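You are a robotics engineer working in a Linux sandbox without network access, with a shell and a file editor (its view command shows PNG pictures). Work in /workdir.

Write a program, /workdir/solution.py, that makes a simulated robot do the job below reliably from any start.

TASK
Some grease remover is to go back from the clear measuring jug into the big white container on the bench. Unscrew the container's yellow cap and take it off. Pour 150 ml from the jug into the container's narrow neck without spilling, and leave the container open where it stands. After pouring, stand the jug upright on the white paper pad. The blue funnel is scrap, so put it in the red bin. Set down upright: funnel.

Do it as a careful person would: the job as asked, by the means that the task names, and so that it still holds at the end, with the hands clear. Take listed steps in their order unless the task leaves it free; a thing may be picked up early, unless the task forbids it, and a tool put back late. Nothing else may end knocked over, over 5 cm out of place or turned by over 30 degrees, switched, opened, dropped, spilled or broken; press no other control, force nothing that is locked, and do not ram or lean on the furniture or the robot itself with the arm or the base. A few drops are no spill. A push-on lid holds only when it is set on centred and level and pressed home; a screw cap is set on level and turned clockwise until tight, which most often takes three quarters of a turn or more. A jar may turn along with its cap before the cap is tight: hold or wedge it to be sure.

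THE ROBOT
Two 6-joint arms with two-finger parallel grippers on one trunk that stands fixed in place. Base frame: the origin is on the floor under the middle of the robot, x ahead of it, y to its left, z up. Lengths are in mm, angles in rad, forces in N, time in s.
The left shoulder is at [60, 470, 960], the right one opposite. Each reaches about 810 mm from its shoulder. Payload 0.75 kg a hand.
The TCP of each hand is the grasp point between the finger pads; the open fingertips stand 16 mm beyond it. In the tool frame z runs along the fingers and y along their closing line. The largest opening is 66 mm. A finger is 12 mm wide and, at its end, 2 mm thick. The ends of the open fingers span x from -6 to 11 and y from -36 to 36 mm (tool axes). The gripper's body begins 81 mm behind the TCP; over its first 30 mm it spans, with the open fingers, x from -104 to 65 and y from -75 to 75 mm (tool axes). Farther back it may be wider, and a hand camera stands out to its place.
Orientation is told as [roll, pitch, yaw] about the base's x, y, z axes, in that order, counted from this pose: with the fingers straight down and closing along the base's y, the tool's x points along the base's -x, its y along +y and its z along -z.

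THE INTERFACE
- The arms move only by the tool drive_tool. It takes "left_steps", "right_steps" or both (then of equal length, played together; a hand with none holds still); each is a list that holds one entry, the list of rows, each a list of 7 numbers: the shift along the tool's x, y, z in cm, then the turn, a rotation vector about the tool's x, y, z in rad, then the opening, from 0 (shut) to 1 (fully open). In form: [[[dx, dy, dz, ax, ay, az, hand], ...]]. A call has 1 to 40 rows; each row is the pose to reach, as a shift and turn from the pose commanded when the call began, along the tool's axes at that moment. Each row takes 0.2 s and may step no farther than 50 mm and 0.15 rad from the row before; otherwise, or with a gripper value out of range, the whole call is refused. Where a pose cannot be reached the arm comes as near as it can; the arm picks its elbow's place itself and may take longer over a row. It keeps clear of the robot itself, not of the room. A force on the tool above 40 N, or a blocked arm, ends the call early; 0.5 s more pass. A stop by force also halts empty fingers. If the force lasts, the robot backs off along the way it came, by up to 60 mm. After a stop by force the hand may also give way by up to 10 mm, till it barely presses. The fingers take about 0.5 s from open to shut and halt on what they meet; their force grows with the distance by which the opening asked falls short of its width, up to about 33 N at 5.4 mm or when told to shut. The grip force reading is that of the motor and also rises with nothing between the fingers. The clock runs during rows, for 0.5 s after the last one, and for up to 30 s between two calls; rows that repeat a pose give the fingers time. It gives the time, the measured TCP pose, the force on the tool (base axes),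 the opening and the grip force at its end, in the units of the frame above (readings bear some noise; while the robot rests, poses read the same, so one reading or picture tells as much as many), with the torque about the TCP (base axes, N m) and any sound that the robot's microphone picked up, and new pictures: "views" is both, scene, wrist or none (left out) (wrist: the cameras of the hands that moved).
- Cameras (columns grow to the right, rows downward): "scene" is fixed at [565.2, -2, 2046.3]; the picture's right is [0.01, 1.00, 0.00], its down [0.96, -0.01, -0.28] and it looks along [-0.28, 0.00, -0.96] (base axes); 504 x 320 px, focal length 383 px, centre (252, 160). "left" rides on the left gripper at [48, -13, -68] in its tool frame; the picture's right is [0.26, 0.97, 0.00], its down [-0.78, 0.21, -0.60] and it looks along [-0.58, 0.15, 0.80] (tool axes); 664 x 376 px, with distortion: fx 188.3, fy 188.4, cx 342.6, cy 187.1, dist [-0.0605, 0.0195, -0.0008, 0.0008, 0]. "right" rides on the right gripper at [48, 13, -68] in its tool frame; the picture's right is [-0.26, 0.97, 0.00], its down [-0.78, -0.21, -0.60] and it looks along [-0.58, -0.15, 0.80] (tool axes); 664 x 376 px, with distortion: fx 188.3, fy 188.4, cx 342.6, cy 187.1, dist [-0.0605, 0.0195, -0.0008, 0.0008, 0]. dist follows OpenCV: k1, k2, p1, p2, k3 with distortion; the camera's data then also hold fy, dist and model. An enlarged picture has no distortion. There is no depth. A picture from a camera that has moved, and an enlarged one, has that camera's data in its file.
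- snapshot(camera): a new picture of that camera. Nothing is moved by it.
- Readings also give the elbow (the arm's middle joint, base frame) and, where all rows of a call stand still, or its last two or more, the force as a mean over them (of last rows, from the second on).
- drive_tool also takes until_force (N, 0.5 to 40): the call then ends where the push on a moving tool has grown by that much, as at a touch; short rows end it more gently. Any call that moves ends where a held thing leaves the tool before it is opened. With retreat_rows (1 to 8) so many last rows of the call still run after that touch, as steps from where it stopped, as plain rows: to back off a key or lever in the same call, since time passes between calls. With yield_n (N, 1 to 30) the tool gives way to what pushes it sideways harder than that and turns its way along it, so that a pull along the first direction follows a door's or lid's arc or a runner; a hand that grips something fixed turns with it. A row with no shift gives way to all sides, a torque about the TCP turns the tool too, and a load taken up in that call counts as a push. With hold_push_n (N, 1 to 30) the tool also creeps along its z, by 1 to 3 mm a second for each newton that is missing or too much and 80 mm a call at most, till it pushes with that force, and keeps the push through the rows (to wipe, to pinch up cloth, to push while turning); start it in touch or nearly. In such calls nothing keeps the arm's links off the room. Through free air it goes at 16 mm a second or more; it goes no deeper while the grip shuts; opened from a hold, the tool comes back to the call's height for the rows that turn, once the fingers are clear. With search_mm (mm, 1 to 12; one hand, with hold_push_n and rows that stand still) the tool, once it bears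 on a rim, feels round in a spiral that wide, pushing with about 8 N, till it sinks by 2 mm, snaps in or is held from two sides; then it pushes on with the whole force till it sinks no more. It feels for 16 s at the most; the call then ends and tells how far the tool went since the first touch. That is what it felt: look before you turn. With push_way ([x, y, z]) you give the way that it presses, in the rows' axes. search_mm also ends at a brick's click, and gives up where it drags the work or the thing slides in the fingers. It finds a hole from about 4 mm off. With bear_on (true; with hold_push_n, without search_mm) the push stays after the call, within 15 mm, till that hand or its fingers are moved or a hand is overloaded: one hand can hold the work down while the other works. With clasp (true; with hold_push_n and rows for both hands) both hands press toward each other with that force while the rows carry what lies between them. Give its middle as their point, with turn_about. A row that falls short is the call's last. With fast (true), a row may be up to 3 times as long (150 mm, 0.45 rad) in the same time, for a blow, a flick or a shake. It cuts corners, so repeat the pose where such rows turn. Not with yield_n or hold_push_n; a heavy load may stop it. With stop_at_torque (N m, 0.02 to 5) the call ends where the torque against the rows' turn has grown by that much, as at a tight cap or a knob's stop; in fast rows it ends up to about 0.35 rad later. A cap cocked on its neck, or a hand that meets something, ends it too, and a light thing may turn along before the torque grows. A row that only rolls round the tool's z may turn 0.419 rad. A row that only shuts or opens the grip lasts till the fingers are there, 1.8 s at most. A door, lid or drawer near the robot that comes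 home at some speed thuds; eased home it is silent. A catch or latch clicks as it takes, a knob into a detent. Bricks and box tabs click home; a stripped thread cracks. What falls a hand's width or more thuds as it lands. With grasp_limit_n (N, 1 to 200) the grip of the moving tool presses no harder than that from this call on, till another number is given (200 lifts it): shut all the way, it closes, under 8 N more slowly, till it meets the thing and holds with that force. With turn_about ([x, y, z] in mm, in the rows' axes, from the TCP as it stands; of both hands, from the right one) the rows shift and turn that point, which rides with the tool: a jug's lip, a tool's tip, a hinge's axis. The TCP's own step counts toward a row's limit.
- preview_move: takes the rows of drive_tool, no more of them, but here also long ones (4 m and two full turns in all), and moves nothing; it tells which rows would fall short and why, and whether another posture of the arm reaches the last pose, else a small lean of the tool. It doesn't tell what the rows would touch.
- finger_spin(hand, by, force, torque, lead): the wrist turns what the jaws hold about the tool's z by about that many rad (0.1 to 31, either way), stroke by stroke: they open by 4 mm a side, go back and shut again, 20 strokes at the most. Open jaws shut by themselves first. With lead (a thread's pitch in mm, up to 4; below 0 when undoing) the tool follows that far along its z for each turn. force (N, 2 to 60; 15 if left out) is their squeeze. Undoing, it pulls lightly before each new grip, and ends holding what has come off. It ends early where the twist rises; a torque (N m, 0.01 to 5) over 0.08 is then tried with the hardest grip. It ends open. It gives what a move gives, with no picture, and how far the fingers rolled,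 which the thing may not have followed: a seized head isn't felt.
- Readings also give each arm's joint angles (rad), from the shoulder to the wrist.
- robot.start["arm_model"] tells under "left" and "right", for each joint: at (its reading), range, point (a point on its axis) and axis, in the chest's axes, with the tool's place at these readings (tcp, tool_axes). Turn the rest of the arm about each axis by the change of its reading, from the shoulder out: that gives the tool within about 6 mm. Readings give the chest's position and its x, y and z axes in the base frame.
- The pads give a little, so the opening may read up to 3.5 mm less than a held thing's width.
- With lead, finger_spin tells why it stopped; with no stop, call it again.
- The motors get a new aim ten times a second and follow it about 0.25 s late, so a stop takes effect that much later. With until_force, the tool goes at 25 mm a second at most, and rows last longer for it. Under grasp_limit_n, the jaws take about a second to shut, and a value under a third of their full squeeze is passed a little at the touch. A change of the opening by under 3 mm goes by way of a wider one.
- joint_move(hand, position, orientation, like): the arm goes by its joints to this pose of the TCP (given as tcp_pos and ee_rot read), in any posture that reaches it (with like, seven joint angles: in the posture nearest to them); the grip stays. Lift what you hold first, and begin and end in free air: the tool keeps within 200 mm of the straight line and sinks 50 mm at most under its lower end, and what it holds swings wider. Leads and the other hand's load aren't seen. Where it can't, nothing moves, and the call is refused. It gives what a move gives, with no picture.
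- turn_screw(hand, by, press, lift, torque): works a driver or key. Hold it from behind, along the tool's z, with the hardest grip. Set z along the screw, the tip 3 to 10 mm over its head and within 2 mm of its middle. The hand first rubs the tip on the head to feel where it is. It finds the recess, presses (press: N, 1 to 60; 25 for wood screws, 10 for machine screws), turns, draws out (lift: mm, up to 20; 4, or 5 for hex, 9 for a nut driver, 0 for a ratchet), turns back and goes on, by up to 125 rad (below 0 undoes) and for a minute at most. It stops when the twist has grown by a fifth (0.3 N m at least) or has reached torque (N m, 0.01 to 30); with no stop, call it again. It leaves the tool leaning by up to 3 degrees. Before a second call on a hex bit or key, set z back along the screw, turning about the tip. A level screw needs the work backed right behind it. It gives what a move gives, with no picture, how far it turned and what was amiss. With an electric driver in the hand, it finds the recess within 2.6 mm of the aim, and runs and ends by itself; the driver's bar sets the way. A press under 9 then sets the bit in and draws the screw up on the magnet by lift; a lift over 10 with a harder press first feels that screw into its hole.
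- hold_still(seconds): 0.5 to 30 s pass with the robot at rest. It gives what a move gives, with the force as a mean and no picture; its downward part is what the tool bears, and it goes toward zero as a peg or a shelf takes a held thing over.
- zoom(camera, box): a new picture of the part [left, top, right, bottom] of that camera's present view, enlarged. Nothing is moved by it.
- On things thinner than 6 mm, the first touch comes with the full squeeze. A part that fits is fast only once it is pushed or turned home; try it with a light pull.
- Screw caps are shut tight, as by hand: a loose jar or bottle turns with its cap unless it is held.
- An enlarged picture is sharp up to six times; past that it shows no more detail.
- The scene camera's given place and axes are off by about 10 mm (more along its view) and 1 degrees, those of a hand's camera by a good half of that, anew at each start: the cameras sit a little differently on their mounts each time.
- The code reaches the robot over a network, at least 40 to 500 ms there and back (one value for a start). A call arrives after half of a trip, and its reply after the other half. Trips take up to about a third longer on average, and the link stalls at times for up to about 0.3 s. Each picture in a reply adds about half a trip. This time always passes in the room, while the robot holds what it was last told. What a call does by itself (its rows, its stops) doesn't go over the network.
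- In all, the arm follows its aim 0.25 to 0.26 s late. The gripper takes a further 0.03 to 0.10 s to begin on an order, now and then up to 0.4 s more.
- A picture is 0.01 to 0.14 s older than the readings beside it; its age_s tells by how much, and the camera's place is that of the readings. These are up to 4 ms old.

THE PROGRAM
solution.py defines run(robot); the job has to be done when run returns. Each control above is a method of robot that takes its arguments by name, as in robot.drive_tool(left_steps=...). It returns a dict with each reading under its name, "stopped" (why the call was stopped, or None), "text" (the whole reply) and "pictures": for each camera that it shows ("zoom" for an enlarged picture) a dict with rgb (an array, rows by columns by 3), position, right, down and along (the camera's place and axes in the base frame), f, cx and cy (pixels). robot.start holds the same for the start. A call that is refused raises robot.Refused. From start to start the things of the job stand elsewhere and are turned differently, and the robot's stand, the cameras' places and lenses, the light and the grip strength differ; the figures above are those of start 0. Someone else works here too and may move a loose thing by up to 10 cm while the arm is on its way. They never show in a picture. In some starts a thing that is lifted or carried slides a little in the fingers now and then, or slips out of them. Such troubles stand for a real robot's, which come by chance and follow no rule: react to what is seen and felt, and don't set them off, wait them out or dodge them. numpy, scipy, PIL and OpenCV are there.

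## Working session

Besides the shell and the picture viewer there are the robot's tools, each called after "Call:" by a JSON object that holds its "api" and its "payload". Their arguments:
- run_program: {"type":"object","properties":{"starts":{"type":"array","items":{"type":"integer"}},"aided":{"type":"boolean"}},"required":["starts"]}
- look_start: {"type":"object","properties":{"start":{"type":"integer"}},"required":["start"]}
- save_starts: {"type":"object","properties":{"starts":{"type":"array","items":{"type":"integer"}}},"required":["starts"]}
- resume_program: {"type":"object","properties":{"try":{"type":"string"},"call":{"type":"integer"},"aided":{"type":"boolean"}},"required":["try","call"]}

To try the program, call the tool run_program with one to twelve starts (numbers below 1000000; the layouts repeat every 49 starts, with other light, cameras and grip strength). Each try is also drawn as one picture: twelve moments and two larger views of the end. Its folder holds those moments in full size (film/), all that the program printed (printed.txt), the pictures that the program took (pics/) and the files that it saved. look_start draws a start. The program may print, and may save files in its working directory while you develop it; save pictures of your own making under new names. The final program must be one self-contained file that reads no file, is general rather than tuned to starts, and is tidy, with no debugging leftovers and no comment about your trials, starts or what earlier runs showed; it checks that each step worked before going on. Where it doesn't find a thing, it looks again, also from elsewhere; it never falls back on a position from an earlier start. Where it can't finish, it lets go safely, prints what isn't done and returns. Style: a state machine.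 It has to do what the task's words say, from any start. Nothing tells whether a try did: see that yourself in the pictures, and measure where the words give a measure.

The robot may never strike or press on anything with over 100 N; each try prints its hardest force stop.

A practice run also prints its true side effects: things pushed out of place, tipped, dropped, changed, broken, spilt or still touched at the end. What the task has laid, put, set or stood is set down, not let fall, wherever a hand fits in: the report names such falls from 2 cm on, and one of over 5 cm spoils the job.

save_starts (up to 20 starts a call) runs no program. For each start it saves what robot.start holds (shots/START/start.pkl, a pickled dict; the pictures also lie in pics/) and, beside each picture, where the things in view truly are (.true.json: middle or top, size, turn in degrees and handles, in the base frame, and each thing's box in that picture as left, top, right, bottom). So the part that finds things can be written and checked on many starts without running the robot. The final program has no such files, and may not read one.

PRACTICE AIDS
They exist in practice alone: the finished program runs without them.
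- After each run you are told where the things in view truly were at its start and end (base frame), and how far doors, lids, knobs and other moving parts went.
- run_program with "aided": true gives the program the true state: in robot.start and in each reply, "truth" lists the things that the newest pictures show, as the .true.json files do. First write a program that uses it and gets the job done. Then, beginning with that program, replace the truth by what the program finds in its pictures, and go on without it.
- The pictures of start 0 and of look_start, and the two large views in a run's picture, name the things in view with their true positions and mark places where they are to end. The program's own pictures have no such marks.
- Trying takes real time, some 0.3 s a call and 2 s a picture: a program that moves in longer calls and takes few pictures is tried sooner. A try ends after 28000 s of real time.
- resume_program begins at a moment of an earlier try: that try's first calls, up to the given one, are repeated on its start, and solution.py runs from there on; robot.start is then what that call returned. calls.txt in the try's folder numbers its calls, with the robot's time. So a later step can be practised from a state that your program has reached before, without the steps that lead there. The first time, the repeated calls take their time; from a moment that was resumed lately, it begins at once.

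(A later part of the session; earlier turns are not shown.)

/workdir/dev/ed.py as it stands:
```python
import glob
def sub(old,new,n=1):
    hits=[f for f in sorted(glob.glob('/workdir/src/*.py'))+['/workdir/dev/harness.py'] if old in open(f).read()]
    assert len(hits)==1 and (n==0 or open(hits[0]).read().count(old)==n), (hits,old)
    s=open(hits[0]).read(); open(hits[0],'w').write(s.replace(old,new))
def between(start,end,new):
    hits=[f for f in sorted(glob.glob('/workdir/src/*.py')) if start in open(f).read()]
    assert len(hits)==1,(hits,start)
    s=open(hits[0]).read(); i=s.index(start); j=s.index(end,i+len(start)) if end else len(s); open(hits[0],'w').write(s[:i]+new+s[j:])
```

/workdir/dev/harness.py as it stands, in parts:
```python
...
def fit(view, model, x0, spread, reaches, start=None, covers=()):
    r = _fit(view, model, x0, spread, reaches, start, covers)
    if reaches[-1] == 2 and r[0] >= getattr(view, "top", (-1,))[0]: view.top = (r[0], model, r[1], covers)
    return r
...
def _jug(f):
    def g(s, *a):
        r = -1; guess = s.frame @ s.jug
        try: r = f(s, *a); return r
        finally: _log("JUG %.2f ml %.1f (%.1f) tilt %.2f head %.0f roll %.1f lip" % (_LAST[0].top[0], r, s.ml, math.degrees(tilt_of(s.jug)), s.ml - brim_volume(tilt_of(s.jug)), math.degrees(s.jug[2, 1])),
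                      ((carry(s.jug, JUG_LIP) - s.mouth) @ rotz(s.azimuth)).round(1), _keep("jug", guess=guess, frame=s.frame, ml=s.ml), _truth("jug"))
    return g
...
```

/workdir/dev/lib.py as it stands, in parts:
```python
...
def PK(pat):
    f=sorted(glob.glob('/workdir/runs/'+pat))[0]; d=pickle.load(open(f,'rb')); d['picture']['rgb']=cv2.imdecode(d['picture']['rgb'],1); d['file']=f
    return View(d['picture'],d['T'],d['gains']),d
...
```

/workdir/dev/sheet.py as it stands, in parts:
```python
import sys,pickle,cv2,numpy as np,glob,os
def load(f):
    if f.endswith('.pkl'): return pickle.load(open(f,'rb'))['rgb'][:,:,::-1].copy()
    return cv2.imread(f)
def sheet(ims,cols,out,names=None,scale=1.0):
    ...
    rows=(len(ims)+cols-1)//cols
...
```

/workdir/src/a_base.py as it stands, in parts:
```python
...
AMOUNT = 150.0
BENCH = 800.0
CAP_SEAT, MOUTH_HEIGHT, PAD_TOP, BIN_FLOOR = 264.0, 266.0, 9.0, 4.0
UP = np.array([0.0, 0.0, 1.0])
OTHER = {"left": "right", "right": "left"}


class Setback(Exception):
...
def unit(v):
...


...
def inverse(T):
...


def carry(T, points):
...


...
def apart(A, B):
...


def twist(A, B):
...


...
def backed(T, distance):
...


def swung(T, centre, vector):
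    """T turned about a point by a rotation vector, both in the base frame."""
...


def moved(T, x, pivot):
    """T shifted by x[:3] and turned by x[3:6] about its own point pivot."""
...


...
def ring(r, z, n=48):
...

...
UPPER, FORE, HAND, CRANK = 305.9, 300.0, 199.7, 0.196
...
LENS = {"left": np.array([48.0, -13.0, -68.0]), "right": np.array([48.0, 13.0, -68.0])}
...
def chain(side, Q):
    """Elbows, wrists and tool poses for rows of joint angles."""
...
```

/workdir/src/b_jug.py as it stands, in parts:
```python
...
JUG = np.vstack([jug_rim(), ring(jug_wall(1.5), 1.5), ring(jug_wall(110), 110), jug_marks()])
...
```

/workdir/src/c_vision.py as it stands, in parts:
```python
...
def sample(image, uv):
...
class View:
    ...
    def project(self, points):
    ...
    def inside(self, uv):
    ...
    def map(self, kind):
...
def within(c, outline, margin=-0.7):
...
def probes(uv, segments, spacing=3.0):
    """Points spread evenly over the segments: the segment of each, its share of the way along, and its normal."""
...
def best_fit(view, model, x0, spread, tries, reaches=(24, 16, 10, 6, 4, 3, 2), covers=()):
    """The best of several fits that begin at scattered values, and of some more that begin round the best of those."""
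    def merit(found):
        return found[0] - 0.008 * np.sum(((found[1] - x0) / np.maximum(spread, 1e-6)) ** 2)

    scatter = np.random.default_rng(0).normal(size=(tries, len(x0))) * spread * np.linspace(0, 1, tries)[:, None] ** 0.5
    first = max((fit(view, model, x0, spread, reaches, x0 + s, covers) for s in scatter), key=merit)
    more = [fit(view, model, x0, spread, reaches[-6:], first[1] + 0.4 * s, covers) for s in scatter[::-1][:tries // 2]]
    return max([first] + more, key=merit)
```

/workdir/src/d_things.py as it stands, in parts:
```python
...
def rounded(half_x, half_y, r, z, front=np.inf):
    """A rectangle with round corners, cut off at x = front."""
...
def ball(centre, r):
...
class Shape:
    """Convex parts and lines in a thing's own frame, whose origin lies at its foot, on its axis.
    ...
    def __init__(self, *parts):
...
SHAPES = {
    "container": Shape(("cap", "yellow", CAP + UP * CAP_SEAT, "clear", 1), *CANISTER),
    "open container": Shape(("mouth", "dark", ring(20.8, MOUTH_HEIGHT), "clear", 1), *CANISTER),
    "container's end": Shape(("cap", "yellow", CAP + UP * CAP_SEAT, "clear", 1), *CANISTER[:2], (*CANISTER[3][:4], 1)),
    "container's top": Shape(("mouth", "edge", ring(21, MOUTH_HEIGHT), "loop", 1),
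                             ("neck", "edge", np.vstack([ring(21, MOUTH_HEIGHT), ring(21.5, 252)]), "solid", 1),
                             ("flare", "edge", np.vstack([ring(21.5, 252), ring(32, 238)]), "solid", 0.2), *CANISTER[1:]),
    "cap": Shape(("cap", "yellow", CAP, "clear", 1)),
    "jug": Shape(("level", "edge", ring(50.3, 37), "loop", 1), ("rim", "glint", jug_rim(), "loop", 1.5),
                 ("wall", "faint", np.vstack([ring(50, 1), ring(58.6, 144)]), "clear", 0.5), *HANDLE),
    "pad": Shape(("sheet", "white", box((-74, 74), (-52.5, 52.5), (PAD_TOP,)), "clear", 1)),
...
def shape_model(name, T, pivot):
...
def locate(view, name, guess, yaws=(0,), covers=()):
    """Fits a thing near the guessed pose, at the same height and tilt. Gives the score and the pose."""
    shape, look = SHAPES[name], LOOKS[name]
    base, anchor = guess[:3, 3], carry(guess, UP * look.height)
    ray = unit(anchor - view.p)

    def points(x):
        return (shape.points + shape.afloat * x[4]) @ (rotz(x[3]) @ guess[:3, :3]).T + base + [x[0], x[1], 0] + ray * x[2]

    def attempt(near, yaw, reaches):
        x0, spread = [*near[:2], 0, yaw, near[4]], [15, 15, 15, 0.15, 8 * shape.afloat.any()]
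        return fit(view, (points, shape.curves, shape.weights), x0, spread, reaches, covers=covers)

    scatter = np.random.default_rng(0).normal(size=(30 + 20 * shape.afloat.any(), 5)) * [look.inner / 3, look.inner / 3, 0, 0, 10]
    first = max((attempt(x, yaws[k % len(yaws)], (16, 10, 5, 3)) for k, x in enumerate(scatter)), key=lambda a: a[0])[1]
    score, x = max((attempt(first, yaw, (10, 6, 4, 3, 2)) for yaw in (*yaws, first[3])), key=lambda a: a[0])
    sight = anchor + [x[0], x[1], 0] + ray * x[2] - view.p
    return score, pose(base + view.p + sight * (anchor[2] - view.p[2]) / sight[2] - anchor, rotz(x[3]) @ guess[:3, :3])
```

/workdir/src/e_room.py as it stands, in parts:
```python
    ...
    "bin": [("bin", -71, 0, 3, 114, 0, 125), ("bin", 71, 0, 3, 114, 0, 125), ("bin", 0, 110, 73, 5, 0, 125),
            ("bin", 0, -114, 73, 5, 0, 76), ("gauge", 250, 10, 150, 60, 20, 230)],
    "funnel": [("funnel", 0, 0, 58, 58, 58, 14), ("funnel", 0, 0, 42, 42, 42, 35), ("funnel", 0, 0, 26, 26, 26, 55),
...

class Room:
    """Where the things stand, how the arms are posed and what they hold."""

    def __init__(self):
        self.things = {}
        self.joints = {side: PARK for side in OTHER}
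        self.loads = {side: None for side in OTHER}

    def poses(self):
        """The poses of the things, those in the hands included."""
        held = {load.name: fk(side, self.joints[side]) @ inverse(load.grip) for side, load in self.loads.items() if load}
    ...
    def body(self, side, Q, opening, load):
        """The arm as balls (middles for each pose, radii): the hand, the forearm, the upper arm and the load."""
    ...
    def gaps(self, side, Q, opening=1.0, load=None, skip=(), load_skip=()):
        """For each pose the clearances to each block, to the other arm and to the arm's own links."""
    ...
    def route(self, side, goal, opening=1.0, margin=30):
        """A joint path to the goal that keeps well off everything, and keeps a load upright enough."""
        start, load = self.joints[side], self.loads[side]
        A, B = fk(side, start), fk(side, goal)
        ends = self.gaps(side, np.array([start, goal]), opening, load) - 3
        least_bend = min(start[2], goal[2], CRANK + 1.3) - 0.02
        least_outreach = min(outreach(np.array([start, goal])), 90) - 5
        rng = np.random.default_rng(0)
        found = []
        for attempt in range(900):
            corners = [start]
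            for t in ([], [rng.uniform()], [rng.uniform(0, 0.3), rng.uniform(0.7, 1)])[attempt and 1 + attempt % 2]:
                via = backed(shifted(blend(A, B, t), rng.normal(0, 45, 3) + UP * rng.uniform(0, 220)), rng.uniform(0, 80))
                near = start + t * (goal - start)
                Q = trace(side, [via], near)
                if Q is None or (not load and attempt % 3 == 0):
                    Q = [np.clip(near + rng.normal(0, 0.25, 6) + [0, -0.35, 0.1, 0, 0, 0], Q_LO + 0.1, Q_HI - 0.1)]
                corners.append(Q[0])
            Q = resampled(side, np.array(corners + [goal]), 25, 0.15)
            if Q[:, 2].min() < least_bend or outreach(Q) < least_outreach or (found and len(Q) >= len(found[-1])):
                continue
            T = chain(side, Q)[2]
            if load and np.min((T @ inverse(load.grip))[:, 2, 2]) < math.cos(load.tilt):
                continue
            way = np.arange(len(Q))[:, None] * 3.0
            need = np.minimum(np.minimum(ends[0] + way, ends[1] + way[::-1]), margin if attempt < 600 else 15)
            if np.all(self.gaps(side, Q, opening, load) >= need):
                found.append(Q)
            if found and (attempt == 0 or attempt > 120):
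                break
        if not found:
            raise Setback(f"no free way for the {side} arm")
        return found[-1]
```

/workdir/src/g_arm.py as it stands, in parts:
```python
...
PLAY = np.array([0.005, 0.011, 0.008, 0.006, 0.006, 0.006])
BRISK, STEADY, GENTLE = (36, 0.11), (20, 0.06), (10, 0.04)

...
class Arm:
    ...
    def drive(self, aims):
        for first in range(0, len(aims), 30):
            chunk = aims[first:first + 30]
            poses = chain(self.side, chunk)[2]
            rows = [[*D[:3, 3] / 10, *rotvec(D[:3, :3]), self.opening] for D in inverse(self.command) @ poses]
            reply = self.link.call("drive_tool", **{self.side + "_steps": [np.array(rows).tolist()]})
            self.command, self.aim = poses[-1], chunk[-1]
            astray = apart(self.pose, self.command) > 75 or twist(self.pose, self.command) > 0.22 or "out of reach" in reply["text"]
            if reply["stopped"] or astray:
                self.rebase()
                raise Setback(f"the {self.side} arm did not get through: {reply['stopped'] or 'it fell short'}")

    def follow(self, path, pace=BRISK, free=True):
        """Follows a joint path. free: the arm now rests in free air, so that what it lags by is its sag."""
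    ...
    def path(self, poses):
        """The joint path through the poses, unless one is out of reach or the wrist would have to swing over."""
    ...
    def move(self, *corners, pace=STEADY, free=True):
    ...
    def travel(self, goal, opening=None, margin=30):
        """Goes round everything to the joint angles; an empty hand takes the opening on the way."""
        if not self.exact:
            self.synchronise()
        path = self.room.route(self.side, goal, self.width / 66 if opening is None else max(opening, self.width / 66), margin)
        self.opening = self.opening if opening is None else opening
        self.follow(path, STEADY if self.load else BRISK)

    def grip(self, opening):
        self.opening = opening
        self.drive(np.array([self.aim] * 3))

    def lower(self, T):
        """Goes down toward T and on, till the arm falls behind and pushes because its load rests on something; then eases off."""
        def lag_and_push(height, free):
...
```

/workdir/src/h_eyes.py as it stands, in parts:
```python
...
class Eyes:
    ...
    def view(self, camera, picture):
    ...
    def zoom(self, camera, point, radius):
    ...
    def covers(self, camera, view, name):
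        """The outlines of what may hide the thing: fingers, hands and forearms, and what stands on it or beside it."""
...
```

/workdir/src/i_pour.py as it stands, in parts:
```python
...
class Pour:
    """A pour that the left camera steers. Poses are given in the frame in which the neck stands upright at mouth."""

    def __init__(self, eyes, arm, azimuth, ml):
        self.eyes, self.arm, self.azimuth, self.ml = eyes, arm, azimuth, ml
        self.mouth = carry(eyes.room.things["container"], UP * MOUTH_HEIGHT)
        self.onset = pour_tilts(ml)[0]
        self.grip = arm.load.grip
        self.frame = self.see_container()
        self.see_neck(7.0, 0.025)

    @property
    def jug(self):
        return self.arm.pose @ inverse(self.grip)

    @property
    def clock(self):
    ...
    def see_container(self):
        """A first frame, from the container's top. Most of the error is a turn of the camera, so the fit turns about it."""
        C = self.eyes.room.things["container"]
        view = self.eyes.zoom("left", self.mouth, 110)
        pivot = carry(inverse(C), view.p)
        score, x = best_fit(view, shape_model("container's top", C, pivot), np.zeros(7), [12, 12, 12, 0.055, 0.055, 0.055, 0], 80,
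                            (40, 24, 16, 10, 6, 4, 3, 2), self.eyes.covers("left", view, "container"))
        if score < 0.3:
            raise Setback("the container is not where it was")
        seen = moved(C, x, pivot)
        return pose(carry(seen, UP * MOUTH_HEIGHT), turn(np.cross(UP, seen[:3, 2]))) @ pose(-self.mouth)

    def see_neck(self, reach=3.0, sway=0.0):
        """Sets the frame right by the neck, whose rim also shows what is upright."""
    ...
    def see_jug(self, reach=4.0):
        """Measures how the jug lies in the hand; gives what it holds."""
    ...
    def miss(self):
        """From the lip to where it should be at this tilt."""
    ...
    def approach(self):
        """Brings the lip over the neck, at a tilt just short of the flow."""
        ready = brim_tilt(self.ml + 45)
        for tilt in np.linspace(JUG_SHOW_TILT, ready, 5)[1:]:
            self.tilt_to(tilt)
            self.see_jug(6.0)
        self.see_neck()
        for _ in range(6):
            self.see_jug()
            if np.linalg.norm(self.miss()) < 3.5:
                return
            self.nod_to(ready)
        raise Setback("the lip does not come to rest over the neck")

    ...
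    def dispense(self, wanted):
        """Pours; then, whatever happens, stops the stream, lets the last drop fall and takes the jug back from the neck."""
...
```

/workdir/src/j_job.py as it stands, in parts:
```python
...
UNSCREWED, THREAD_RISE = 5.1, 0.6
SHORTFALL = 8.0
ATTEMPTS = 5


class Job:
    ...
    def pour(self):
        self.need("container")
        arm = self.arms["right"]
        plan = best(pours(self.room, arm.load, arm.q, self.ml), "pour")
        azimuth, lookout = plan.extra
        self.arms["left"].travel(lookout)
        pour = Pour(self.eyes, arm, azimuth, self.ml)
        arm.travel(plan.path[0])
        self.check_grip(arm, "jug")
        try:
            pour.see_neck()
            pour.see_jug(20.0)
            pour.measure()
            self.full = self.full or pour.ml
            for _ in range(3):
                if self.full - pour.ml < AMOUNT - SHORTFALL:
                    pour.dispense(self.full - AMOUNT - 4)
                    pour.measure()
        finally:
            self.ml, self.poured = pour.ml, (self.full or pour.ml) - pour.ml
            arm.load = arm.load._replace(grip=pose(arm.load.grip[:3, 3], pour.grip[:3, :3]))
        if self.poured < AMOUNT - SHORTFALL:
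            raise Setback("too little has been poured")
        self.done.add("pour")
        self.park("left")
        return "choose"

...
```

View /workdir/pics/sheet.png

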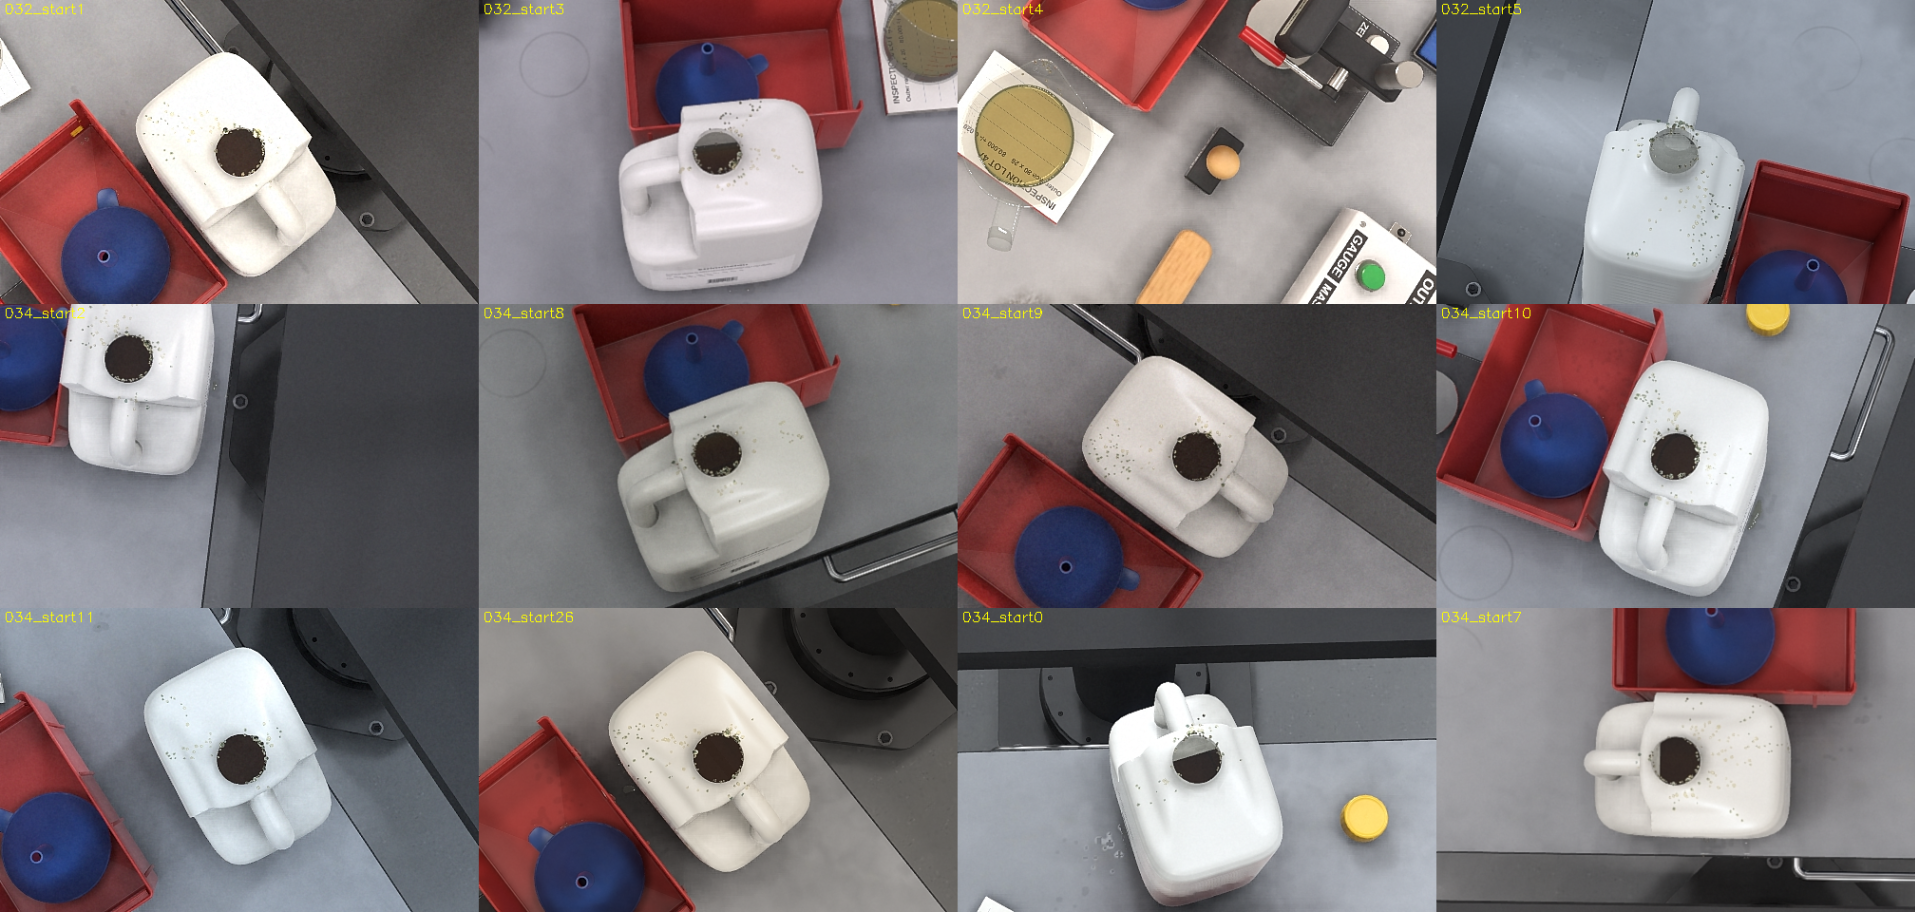

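```bash
cd /workdir; cat > /tmp/e.py <<'E'
exec(open('/workdir/dev/ed.py').read())
sub('''("gauge", 250, 10, 150, 60, 20, 230)],''','''("gauge", 250, 10, 150, 60, 20, 230), ("conveyor", 270, 482, 300, 108, 0, 115)],''')
sub('''        self.loads = {side: None for side in OTHER}

    def poses''','''        self.loads = {side: None for side in OTHER}
        self.headroom = 135.0

    def poses''')
sub('''        """A joint path to the goal that keeps well off everything, and keeps a load upright enough."""''',
'''        """A joint path to the goal that keeps well off everything, high over the bench and a load upright enough."""''')
sub('''            way = np.arange(len(Q))[:, None] * 3.0
            need = np.minimum(np.minimum(ends[0] + way, ends[1] + way[::-1]), margin if attempt < 600 else 15)
            if np.all(self.gaps(side, Q, opening, load) >= need):
                found.append(Q)
''','''            hand, _, _, held = self.body(side, Q, opening, load)
            height = np.hstack([centres[..., 2] - radii for centres, radii in (hand, held)]).min(1, keepdims=True) - BENCH
            if (grows(height, 10 if attempt < 600 else 2, self.headroom)
                    and grows(self.gaps(side, Q, opening, load), 3, margin if attempt < 600 else 15)):
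                found.append(Q)
''')
sub('''        ends = self.gaps(side, np.array([start, goal]), opening, load) - 3
''','')
sub('''class Room:''','''def grows(gaps, rate, enough):
    """Do the gaps along a path grow at that rate from both of its ends, till they are wide enough?"""
    way = np.arange(len(gaps))[:, None] * rate - 3
    return np.all(gaps >= np.minimum(np.minimum(gaps[0] + way, gaps[-1] + way[::-1]), enough))


class Room:''')
sub('''BRISK, STEADY, GENTLE = (36, 0.11), (20, 0.06), (10, 0.04)''','''BRISK, STEADY, GENTLE = (25, 0.11), (20, 0.06), (10, 0.04)''')
sub('''            astray = apart(self.pose, self.command) > 75 or twist(self.pose, self.command) > 0.22 or "out of reach" in reply["text"]
            if reply["stopped"] or astray:
''','''            self.exact &= "out of reach" not in reply["text"]
            if reply["stopped"] or apart(self.pose, self.command) > 75 or twist(self.pose, self.command) > 0.22:
''')
sub('''        """Goes round everything to the joint angles; an empty hand takes the opening on the way."""''',
'''        """Goes round everything to the joint angles; an empty hand takes the opening on the way.

        An arm that is stopped goes back a little, and later routes run higher.
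        """''')
sub('''        self.follow(path, STEADY if self.load else BRISK)
''','''        try:
            self.follow(path, STEADY if self.load else BRISK)
        except Setback:
            self.room.headroom += 40
            reached = np.abs(path - self.q).max(1).argmin()
            self.follow(path[:reached + 1][::-1][:4], GENTLE)
            raise
''')
between('''    "container's top": Shape(''','''    "cap": Shape(("cap"''','''    "container's top": Shape(("mouth", "edge", ring(21, MOUTH_HEIGHT), "loop", 1),
                             ("neck", "edge", np.vstack([ring(21, MOUTH_HEIGHT), ring(21.5, 252)]), "solid", 1),
                             ("shoulder", "edge", np.vstack([rounded(92, 63, 34, 127, 25.5), rounded(92, 63, 34, 217, 25.5),
                                                             rounded(82, 53, 30, 226, 25.5), ring(21.5, 247)]), "solid", 1),
                             ("bow", "faint", np.vstack([ball([42, 0, 229], 12), ball([67, 0, 222], 12)]), "clear", 0.4)),
''')
sub('''    def __init__(self, eyes, arm, azimuth, ml):''','''    def __init__(self, eyes, arm, looker, azimuth, ml):''')
sub('''        self.frame = self.see_container()
        self.see_neck(7.0, 0.025)
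''','''        self.frame = self.see_container()
        eye = carry(looker.pose, LENS["left"])
        askew = np.cross(unit(self.mouth + UP * 12 - eye), unit(carry(self.frame, self.mouth) - eye))
        if np.linalg.norm(askew) > 0.045:
            looker.move(swung(looker.pose, eye, askew))
            self.frame = self.see_container()
        self.see_neck(7.0, 0.025)
''')
sub('''pour = Pour(self.eyes, arm, azimuth, self.ml)''','''pour = Pour(self.eyes, arm, self.arms["left"], azimuth, self.ml)''')
sub('''            if np.linalg.norm(self.miss()) < 3.5:
                return
''','''            if np.linalg.norm(self.miss() * [1, 1, 0.6]) < 3.5 + 0.5 * k:
                return
''')
sub('''        for _ in range(6):
            self.see_jug()
''','''        for k in range(8):
            self.see_jug()
''')
sub('''pour.dispense(self.full - AMOUNT - 4)''','''pour.dispense(self.full - AMOUNT - STEEP_BIAS)''')
sub('''SHORTFALL = 8.0
''','''SHORTFALL = 8.0
STEEP_BIAS = 10.0  # the level reads so many ml too low in a steeply tilted jug
''')
E
python3 /tmp/e.py; cat > /tmp/t.py <<'E'
exec(open('/workdir/dev/lib.py').read())
exec(open('/workdir/dev/ttop.py').read().split('def shape')[0])
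for v,d,C in data:
    G=d['guess']; pivot=carry(inverse(G),v.p); m=shape_model("container's top",G,pivot); sp=np.array([12,12,12,.055,.055,.055,0]); t=time.time()
    s,x=best_fit(v,m,np.zeros(7),sp,80,(40,24,16,10,6,4,3,2),d['covers']); t=time.time()-t; S=moved(G,x,pivot)
    rs=[fit(v,m,np.zeros(7),sp,(40,24,16,10,6,4,3,2),np.random.normal(size=7)*sp,d['covers']) for _ in range(60)]
    px=lambda T: v.project(carry(T,UP*266)); good=[np.linalg.norm(px(moved(G,r[1],pivot))-px(C))<8 for r in rs]
    print('%.2f %.1fs'%(s,t),(carry(S,UP*266)-carry(C,UP*266)).round(0),np.degrees(S[:2,2]-C[:2,2]).round(1),'hit',sum(good),'false %.2f'%max([0]+[r[0] for r,g in zip(rs,good) if not g]))
E
python3 /tmp/t.py; cat dev/tplan.py
```

```text
0.53 3.7s [3. 1. 1.] [-0.3  0.4] hit 7 false 0.44
0.53 3.6s [ -8. -32.  -6.] [-2.2 -2.3] hit 12 false 0.32
0.62 3.6s [-1. -2.  0.] [-0.3  0.1] hit 8 false 0.41
0.70 3.8s [-2. -3.  1.] [-0.   0.3] hit 8 false 0.49
0.54 3.7s [ 1. -2. -1.] [-1.3 -4.9] hit 0 false 0.48
0.56 3.6s [ 1.  0. -1.] [-1.5 -5.2] hit 3 false 0.48
0.62 3.4s [ 1. -0.  0.] [0. 0.] hit 4 false 0.51
0.61 3.3s [ 1. -0. -0.] [-0.2  0.1] hit 2 false 0.47
0.74 3.8s [-0. -2.  0.] [-0.1  0.1] hit 9 false 0.41
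0.59 3.2s [ 1. -0.  1.] [-0.2  0.2] hit 10 false 0.40
0.75 3.4s [-1. -2.  0.] [-0.1  0.1] hit 4 false 0.34
exec(open('/workdir/dev/lib.py').read())
what=sys.argv[1]
for s in eval(sys.argv[2]):
    r=true_room(s); t0=time.time(); out=''
    try:
      if what=='open':
        p=plan_opening(r); t=p.extra; C=r.things['container']
        out='%s yaw %d cost %.1f hold %s bend %.2f | turn %s stroke %.2f cost %.1f bend %.2f'%(p.side,D(yaw_of(C)),p.cost,azdip(p.grip),p.path[:,2].min()-CRANK,azdip(C@t.grip),t.extra,t.cost,t.path[:,2].min()-CRANK)
        n=len(r.route(p.side,p.path[0])); r.joints[p.side]=p.path[-1]; m=len(r.route(t.side,t.path[0])); r.joints[p.side]=PARK; r.joints[t.side]=t.path[-1]
        r.loads[t.side]=Load('cap',shifted(t.grip,-UP*264)); c=best(cap_places(r,t.side,lambda p:np.ones(len(p),bool)),'lay'); out+=' | cap %s %.1f routes %d %d %d'%(c.extra[:2].round(),c.cost,n,m,len(r.route(t.side,c.path[0])))
      if what=='jug':
        ps=ranked(jug_jobs(r,320)); out='yaw %4d direct %s '%(D(yaw_of(r.things['jug'])),'%.1f'%ps[0].cost if ps else '-'); g=min((p.cost for p in handle_grasps(r)),default=math.inf); out+='(grasp %.1f) '%g
        if g>6 or not ps:
            t=best(jug_turns(r),'turn'); out+='turn %d cost %.1f dip %d '%(D(t.extra),t.cost,azdip(t.grip)[1]); r.route('right',t.path[0]); r.things['jug']=r.things['jug']@pose([0,0,0],rotz(t.extra)); ps=ranked(jug_jobs(r,320))
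        p=best(ps,'jug'); o=p.extra; out+='| cost %.1f dip %d psi %d pour %.1f bend %.2f q4 %.2f'%(p.cost,azdip(p.grip)[1],D(o.extra[0]),o.cost,o.path[:,2].min()-CRANK,np.abs(o.path[:,4]).min())
        n=len(r.route('right',p.path[0])); J=r.things.pop('jug'); ld=r.loads['right']=Load('jug',sagged(p.grip),JUG_CARRY_TILT); r.joints['right']=trace('right',[shifted(J@ld.grip,UP*60)],p.path[-1])[0]
        k=len(r.route('left',o.extra[1])); r.joints['left']=o.extra[1]; m=len(r.route('right',o.path[0])); r.joints['right']=o.path[0]; pl=best(jug_places(r,ld,o.path[0]),'place'); out+=' place %d %.1f'%(D(yaw_of(pl.extra)),pl.cost); out+=' routes %s'%[n,k,m,len(r.route('right',pl.path[0]))]
      if what=='fun':
        p=best(funnel_jobs(r),'funnel'); o=p.extra; B=r.things['bin']; out='roll %d z %d '%(p.grip[2,0]>0,p.grip[2,3]); out+='cost %.1f grip %s place %.1f %s y %.0f top %s bend %.2f'%(p.cost,azdip(p.grip),o.cost,azdip(o.extra[-1]@p.grip),(inverse(B)@o.extra[-1])[1,3],azdip(o.extra[0]@p.grip),o.path[:,2].min()-CRANK)
        n=len(r.route('left',p.path[0])); F=r.things.pop('funnel'); ld=r.loads['left']=Load('funnel',p.grip,0.8); r.joints['left']=trace('left',[shifted(F@ld.grip,UP*40)],p.path[-1])[0]
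        out+=' gap %.0f'%r.gaps('left',o.path,.3,ld,load_skip=('bench',)).min(); out+=' routes %s'%[n,len(r.route('left',o.path[0]))]
    except Setback as e: out+=' FAIL %s'%e
    print('%2d'%s,out,'%.1fs'%(time.time()-t0),flush=True)
```

```bash
cd /workdir; cat > /tmp/t.py <<'E'
exec(open('/workdir/dev/lib.py').read())
exec(open('/workdir/dev/ttop.py').read().split('def shape')[0])
S0=SHAPES["container's top"].parts
mouth,neck,sh,bow=S0
W=lambda p,k,w=None:(p[0],k,p[2],p[3],w or p[4])
step=("step","faint",np.array([[25.5,-60,214],[26,-42,234],[30,-20,238],[30,20,238],[26,42,234],[25.5,60,214]]),"line",0.4)
V={'new':S0,'white':(mouth,neck,W(sh,'white'),bow),'white2':(mouth,W(neck,'white'),W(sh,'white'),bow),'w+step':(mouth,neck,W(sh,'white'),bow,step),'w-bow':(W(mouth,'faint'),W(neck,'white'),W(sh,'white'))}
rng=np.random.default_rng(1)
for name,parts in V.items():
  for reaches in ((40,24,16,10,6,4,3,2),(24,24,16,10,6,4,3,2))[:1+(name=='white2')]:
    SHAPES['t']=Shape(*parts); out=[]
    for v,d,C in data:
        G=d['guess']; pivot=carry(inverse(G),chain('left',d['joints']['left'])[1][0]); m=shape_model("t",G,pivot); sp=np.array([12,12,6,.045,.045,.04,0])
        rs=[fit(v,m,np.zeros(7),sp,reaches,rng.normal(size=7)*sp*.8,d['covers']) for _ in range(40)]
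        px=lambda T: v.project(carry(T,UP*266)); good=[np.linalg.norm(px(moved(G,r[1],pivot))-px(C))<8 for r in rs]
        s,x=max([r for r,g in zip(rs,good) if g]+[(0,np.zeros(7))],key=lambda r:r[0]); S=moved(G,x,pivot)
        out.append('%d %.2f/%.2f %.0fmm %.1f'%(sum(good),s,max([0]+[r[0] for r,g in zip(rs,good) if not g]),np.linalg.norm(carry(S,UP*266)-carry(C,UP*266)),np.degrees(np.linalg.norm(S[:2,2]-C[:2,2]))))
    print(name,reaches[0],' | '.join(out),flush=True)
E
python3 /tmp/t.py
```

```text
new 40 6 0.52/0.31 3mm 0.4 | 7 0.51/0.45 32mm 3.0 | 3 0.62/0.36 2mm 0.3 | 9 0.70/0.45 4mm 0.3 | 4 0.52/0.40 3mm 2.4 | 2 0.59/0.55 1mm 0.2 | 2 0.61/0.31 1mm 0.1 | 1 0.60/0.44 1mm 0.1 | 6 0.63/0.58 5mm 2.3 | 9 0.58/0.46 2mm 0.3 | 7 0.75/0.39 2mm 0.1
white 40 7 0.50/0.17 2mm 0.4 | 9 0.47/0.36 34mm 2.9 | 3 0.61/0.38 2mm 0.3 | 11 0.69/0.39 4mm 0.3 | 1 0.50/0.34 3mm 2.5 | 2 0.49/0.47 2mm 2.5 | 2 0.51/0.52 20mm 0.8 | 4 0.59/0.30 1mm 0.2 | 4 0.63/0.38 4mm 2.2 | 5 0.58/0.44 2mm 0.3 | 5 0.73/0.32 2mm 0.1
white2 40 1 0.43/0.18 2mm 0.4 | 13 0.39/0.29 35mm 2.9 | 3 0.59/0.36 2mm 0.3 | 11 0.65/0.42 4mm 0.3 | 4 0.55/0.29 2mm 0.2 | 2 0.58/0.42 1mm 0.0 | 4 0.55/0.18 1mm 0.0 | 3 0.56/0.24 1mm 0.1 | 5 0.52/0.47 4mm 1.3 | 4 0.54/0.37 2mm 0.3 | 3 0.68/0.30 2mm 0.1
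white2 24 4 0.44/0.34 3mm 0.4 | 11 0.42/0.33 1mm 0.2 | 1 0.59/0.39 2mm 0.3 | 6 0.65/0.44 4mm 0.3 | 5 0.55/0.29 2mm 0.2 | 2 0.58/0.26 1mm 0.0 | 1 0.55/0.36 1mm 0.0 | 2 0.56/0.45 1mm 0.1 | 1 0.54/0.38 4mm 2.2 | 3 0.54/0.31 2mm 0.3 | 1 0.37/0.26 33mm 3.7
w+step 40 9 0.44/0.30 9mm 0.6 | 1 0.28/0.37 23mm 3.4 | 0 0.00/0.41 32mm 2.7 | 6 0.56/0.48 11mm 1.3 | 4 0.49/0.32 3mm 2.9 | 0 0.00/0.29 33mm 4.7 | 3 0.54/0.34 10mm 1.0 | 2 0.49/0.26 11mm 1.0 | 3 0.68/0.37 2mm 0.1 | 7 0.52/0.39 2mm 0.3 | 1 0.54/0.29 3mm 2.1
w-bow 40 6 0.40/0.38 2mm 6.1 | 16 0.48/0.34 2mm 0.3 | 6 0.63/0.46 0mm 0.4 | 6 0.69/0.40 2mm 0.3 | 6 0.57/0.32 2mm 0.2 | 3 0.60/0.33 2mm 0.2 | 3 0.60/0.27 2mm 0.1 | 1 0.45/0.28 27mm 0.7 | 11 0.73/0.31 1mm 0.3 | 5 0.62/0.48 2mm 0.3 | 4 0.69/0.50 2mm 0.2
```

```bash
cd /workdir; cat > /tmp/t.py <<'E'
exec(open('/workdir/dev/lib.py').read())
exec(open('/workdir/dev/ttop.py').read().split('def shape')[0])
S0=SHAPES["container's top"].parts
mouth,neck,sh,bow=S0
W=lambda p,k,w=None:(p[0],k,p[2],p[3],w or p[4])
def seeds(view, model, spread, count, span=150):
    points, curves, _ = model
    uv = view.project(points(0 * spread))
    parts=[]
    for name, kind, segments, *fronts in curves(uv, 2):
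        seg, t, n = probes(uv, segments, 6); c = uv[seg[:, 0]] * (1 - t) + uv[seg[:, 1]] * t
        ok=np.all([np.ones(len(c),bool)]+[~within(c,o) for o in fronts],axis=0); parts.append((c[ok],n[ok]))
    c,n=(np.vstack(a) for a in zip(*parts))
    g=np.dstack(np.gradient(cv2.GaussianBlur(view.map('white'),(0,0),2))[::-1])
    sh=np.mgrid[-span:span+1:3,-span:span+1:3].reshape(2,-1).T
    at=c[None]+sh[:,None]; G=sample(g,at); size=np.linalg.norm(G,axis=2)
    votes=((G*n).sum(2)/(size+0.01))**2*view.inside(at)
    s=votes.sum(1)/np.maximum(view.inside(at).sum(1),0.4*len(c)); out=[]
    for k in range(count):
        b=sh[s.argmax()]; out.append((b,s.max())); s[np.linalg.norm(sh-b,axis=1)<12]=0
    return out
V={'new':S0,'w-bow':(W(mouth,'faint'),W(neck,'white'),W(sh,'white')),'e-bow':(W(mouth,'faint'),neck,W(sh,'white'))}
for name,parts in V.items():
    SHAPES['t']=Shape(*parts); out=[]
    for v,d,C in data:
        G=d['guess']; pivot=carry(inverse(G),chain('left',d['joints']['left'])[1][0]); m=shape_model("t",G,pivot); sp=np.array([12,12,6,.045,.045,.04,0])
        px=lambda T: v.project(carry(T,UP*266)); t=time.time()
        sd=seeds(v,m,sp,8); rank=[np.linalg.norm(px(G)+b-px(C))<12 for b,_ in sd]
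        J=np.stack([(px(moved(G,e*1e-3,pivot))-px(G))/1e-3 for e in np.diag(sp)],1)
        rs=[fit(v,m,np.zeros(7),sp,(10,10,6,6,4,3,2),sp*(np.linalg.pinv(J)@b),d['covers']) for b,_ in sd]; t=time.time()-t
        good=[np.linalg.norm(px(moved(G,r[1],pivot))-px(C))<8 for r in rs]
        s,x=max([r for r,g in zip(rs,good) if g]+[(0,np.zeros(7))],key=lambda r:r[0]); S=moved(G,x,pivot)
        out.append('r%d %.2f/%.2f %.0fmm %.1f'%(rank.index(True) if any(rank) else -1,s,max([0]+[r[0] for r,g in zip(rs,good) if not g]),np.linalg.norm(carry(S,UP*266)-carry(C,UP*266)),np.degrees(np.linalg.norm(S[:2,2]-C[:2,2]))))
    print(name,'%.1fs'%t,' | '.join(out),flush=True)
    out=[]
    for v,d,C in data:
        G=d['guess']; pivot=carry(inverse(G),chain('left',d['joints']['left'])[1][0]); m=shape_model("t",G,pivot); t=time.time()
        s,x=best_fit(v,m,np.zeros(7),sp,200,(16,10,6,3,2),d['covers']); S=moved(G,x,pivot); t=time.time()-t
        out.append('%.2f %.0fmm %.1f'%(s,np.linalg.norm(carry(S,UP*266)-carry(C,UP*266)),np.degrees(np.linalg.norm(S[:2,2]-C[:2,2]))))
    print(name,'many %.1fs'%t,' | '.join(out),flush=True)
E
python3 /tmp/t.py
```

```text
new 0.3s r0 0.52/0.28 3mm 0.4 | r0 0.51/0.41 34mm 3.0 | r0 0.62/0.37 2mm 0.3 | r1 0.69/0.49 4mm 0.3 | r6 0.62/0.28 2mm 0.3 | r0 0.63/0.49 1mm 0.1 | r0 0.61/0.48 2mm 0.1 | r0 0.61/0.38 1mm 0.2 | r0 0.63/0.58 6mm 2.7 | r0 0.58/0.46 2mm 0.3 | r0 0.75/0.28 2mm 0.1
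new many 4.7s 0.51 2mm 0.4 | 0.49 2mm 0.0 | 0.63 2mm 0.3 | 0.70 4mm 0.3 | 0.62 3mm 0.3 | 0.62 1mm 0.2 | 0.54 18mm 0.5 | 0.61 1mm 0.0 | 0.74 2mm 0.1 | 0.58 2mm 0.3 | 0.75 2mm 0.1
w-bow 0.2s r1 0.51/0.29 3mm 0.7 | r0 0.47/0.40 2mm 0.3 | r0 0.63/0.24 0mm 0.4 | r0 0.69/0.28 2mm 0.3 | r-1 0.00/0.27 24mm 3.5 | r0 0.60/0.29 2mm 0.2 | r0 0.59/0.29 2mm 0.1 | r0 0.59/0.29 2mm 0.1 | r0 0.73/0.39 1mm 0.3 | r0 0.62/0.48 2mm 0.3 | r0 0.69/0.42 3mm 0.2
w-bow many 3.3s 0.51 3mm 0.7 | 0.48 2mm 0.3 | 0.64 0mm 0.4 | 0.69 2mm 0.3 | 0.57 2mm 0.2 | 0.60 2mm 0.2 | 0.61 2mm 0.1 | 0.59 2mm 0.1 | 0.74 1mm 0.3 | 0.62 2mm 0.3 | 0.70 3mm 0.2
e-bow 0.2s r1 0.41/0.34 1mm 2.7 | r0 0.49/0.49 27mm 2.7 | r0 0.66/0.39 0mm 0.4 | r0 0.73/0.45 2mm 0.3 | r-1 0.00/0.37 24mm 3.5 | r0 0.64/0.52 2mm 0.2 | r0 0.66/0.34 2mm 0.1 | r0 0.65/0.36 2mm 0.2 | r0 0.75/0.45 1mm 0.3 | r0 0.66/0.50 2mm 0.3 | r0 0.76/0.41 1mm 0.3
e-bow many 3.7s 0.58 3mm 0.7 | 0.53 2mm 0.3 | 0.66 0mm 0.4 | 0.73 11mm 0.6 | 0.63 2mm 0.2 | 0.64 2mm 0.2 | 0.66 2mm 0.1 | 0.66 2mm 0.2 | 0.75 1mm 0.3 | 0.66 2mm 0.3 | 0.76 1mm 0.3
```

```bash
cd /workdir; cat > /tmp/e.py <<'E'
exec(open('/workdir/dev/ed.py').read())
between('''    "container's top": Shape(''','''    "cap": Shape(("cap"''','''    "container's top": Shape(("mouth", "faint", ring(21, MOUTH_HEIGHT), "loop", 1),
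                             ("neck", "white", np.vstack([ring(21, MOUTH_HEIGHT), ring(21.5, 252)]), "solid", 1),
                             ("shoulder", "white", np.vstack([rounded(92, 63, 34, 127, 25.5), rounded(92, 63, 34, 217, 25.5),
                                                              rounded(82, 53, 30, 226, 25.5), ring(21.5, 247)]), "solid", 1)),
''')
between('''        """A first frame, from the container's top.''','''        if score < 0.3:''','''        """A first frame, from the container's top. Most of the error is a turn at the wrist, so the fit turns about it."""
        C = self.eyes.room.things["container"]
        view = self.eyes.zoom("left", self.mouth, 110)
        pivot = carry(inverse(C), backed(self.looker.pose, HAND)[:3, 3])
        score, x = best_fit(view, shape_model("container's top", C, pivot), np.zeros(7), [13, 13, 7, 0.05, 0.05, 0.045, 0], 300,
                            (16, 10, 6, 3, 2), self.eyes.covers("left", view, "container"))
''')
sub('''self.eyes, self.arm, self.azimuth, self.ml = eyes, arm, azimuth, ml''','''self.eyes, self.arm, self.looker, self.azimuth, self.ml = eyes, arm, looker, azimuth, ml''')
sub('''OTHER = {"left": "right", "right": "left"}
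''','''OTHER = {"left": "right", "right": "left"}
RANDOM = np.random.default_rng(0)
''')
sub('''np.random.default_rng(0).normal(size=(tries''','''RANDOM.normal(size=(tries''')
sub('''np.random.default_rng(0).normal(size=(30''','''RANDOM.normal(size=(30''')
sub('''        rng = np.random.default_rng(0)
''','')
s=open('/workdir/src/e_room.py').read().replace('rng.','RANDOM.'); open('/workdir/src/e_room.py','w').write(s)
E
python3 /tmp/e.py; (python3 dev/tplan.py open "range(39)" > /tmp/o1; python3 dev/tplan.py fun "range(39)" > /tmp/o3) & python3 dev/tplan.py jug "range(39)" > /tmp/o2; wait; grep -h FAIL /tmp/o1 /tmp/o2 /tmp/o3; for f in 1 2 3; do grep -o "routes.*" /tmp/o$f | sed 's/routes //' | tr '\n' ';' ; echo; done
```

```text
37 25 20 1.5s;34 33 25 1.0s;34 33 24 1.0s;37 31 24 0.9s;33 36 23 1.0s;36 33 20 0.8s;34 31 29 1.1s;34 33 22 1.1s;34 33 20 1.1s;34 33 24 0.9s;36 32 24 1.0s;36 36 24 1.1s;37 31 22 0.9s;31 30 19 1.1s;34 33 24 0.9s;42 28 21 0.9s;46 28 20 1.1s;35 34 22 1.0s;39 33 33 1.1s;29 25 26 1.2s;34 33 24 0.9s;38 22 21 1.1s;35 33 29 1.1s;34 36 29 0.9s;26 26 26 0.9s;27 24 21 1.1s;37 35 27 0.8s;32 31 20 1.1s;32 27 22 1.3s;33 25 23 1.1s;30 32 19 1.2s;34 33 24 0.9s;40 28 29 1.5s;34 33 28 1.1s;37 34 23 0.8s;36 27 26 1.3s;34 33 24 1.1s;37 33 27 1.1s;37 27 29 1.5s;
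[31, 22, 17, 12] 0.7s;[35, 22, 14, 15] 1.8s;[34, 21, 19, 17] 1.2s;[37, 22, 14, 15] 1.1s;[37, 20, 22, 15] 1.1s;[32, 20, 18, 20] 1.3s;[37, 24, 13, 23] 1.2s;[37, 21, 25, 24] 1.2s;[31, 22, 15, 21] 1.8s;[20, 22, 14, 19] 1.4s;[19, 21, 16, 17] 1.2s;[32, 20, 15, 17] 1.0s;[31, 22, 16, 15] 1.2s;[32, 21, 16, 19] 1.8s;[34, 22, 15, 20] 1.9s;[34, 22, 21, 15] 1.1s;[35, 23, 14, 19] 1.4s;[33, 22, 19, 22] 1.3s;[38, 22, 15, 18] 1.0s;[31, 22, 14, 12] 1.7s;[36, 20, 20, 21] 1.0s;[38, 21, 13, 22] 1.3s;[34, 23, 14, 20] 1.7s;[35, 20, 14, 22] 1.2s;[37, 20, 21, 17] 1.3s;[34, 20, 14, 17] 1.4s;[16, 21, 15, 16] 0.7s;[32, 21, 17, 23] 1.3s;[31, 23, 14, 16] 1.7s;[33, 22, 13, 20] 2.0s;[31, 23, 19, 16] 1.5s;[32, 22, 14, 19] 1.2s;[30, 23, 16, 16] 1.6s;[18, 22, 14, 13] 1.7s;[20, 21, 16, 20] 1.0s;[36, 21, 14, 15] 1.5s;[31, 22, 15, 18] 1.4s;[32, 21, 21, 16] 1.0s;[35, 22, 15, 25] 1.0s;
[18, 16] 8.1s;[19, 18] 8.3s;[25, 21] 8.2s;[26, 20] 3.7s;[19, 31] 7.4s;[21, 13] 4.4s;[27, 24] 7.5s;[28, 23] 8.6s;[23, 15] 8.3s;[18, 14] 8.3s;[16, 15] 6.2s;[18, 14] 5.4s;[29, 22] 3.4s;[21, 36] 9.2s;[21, 14] 6.2s;[18, 14] 3.7s;[21, 16] 6.2s;[19, 18] 6.8s;[26, 24] 8.6s;[16, 14] 8.9s;[19, 18] 8.4s;[19, 14] 9.1s;[16, 15] 8.4s;[18, 23] 9.1s;[17, 15] 8.9s;[17, 14] 8.1s;[27, 14] 2.9s;[21, 14] 7.6s;[19, 17] 6.2s;[15, 15] 8.5s;[16, 14] 6.2s;[19, 44] 7.6s;[27, 16] 4.9s;[18, 16] 6.8s;[19, 13] 1.9s;[20, 16] 4.9s;[22, 15] 5.7s;[27, 14] 3.0s;[21, 23] 5.2s;
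```

```bash
cd /workdir; python3 - <<'E'
exec(open('/workdir/dev/lib.py').read())
import re
ims=[];names=[]
log={int(l.split()[1][1:]):l for l in open('/workdir/runs/034_start9/log.txt') if ' JUG ' in l}
ks=[k for k,l in log.items() if float(re.search(r'head (\S+)',l).group(1))>10][:24]
for k in ks:
    v,d=PK(f'034_start9/v{k:03d}_jug.pk'); im=cv2.rotate(d['picture']['rgb'][:,:,::-1].copy(),cv2.ROTATE_180); ims.append(im[170:,300:].copy()); names.append(' '.join(log[k].split()[5:11:2]+log[k].split()[10:11]))
sheet(ims,5,'/workdir/pics/sheet.png',names,1.0)
E
```

```text
(no output)
```

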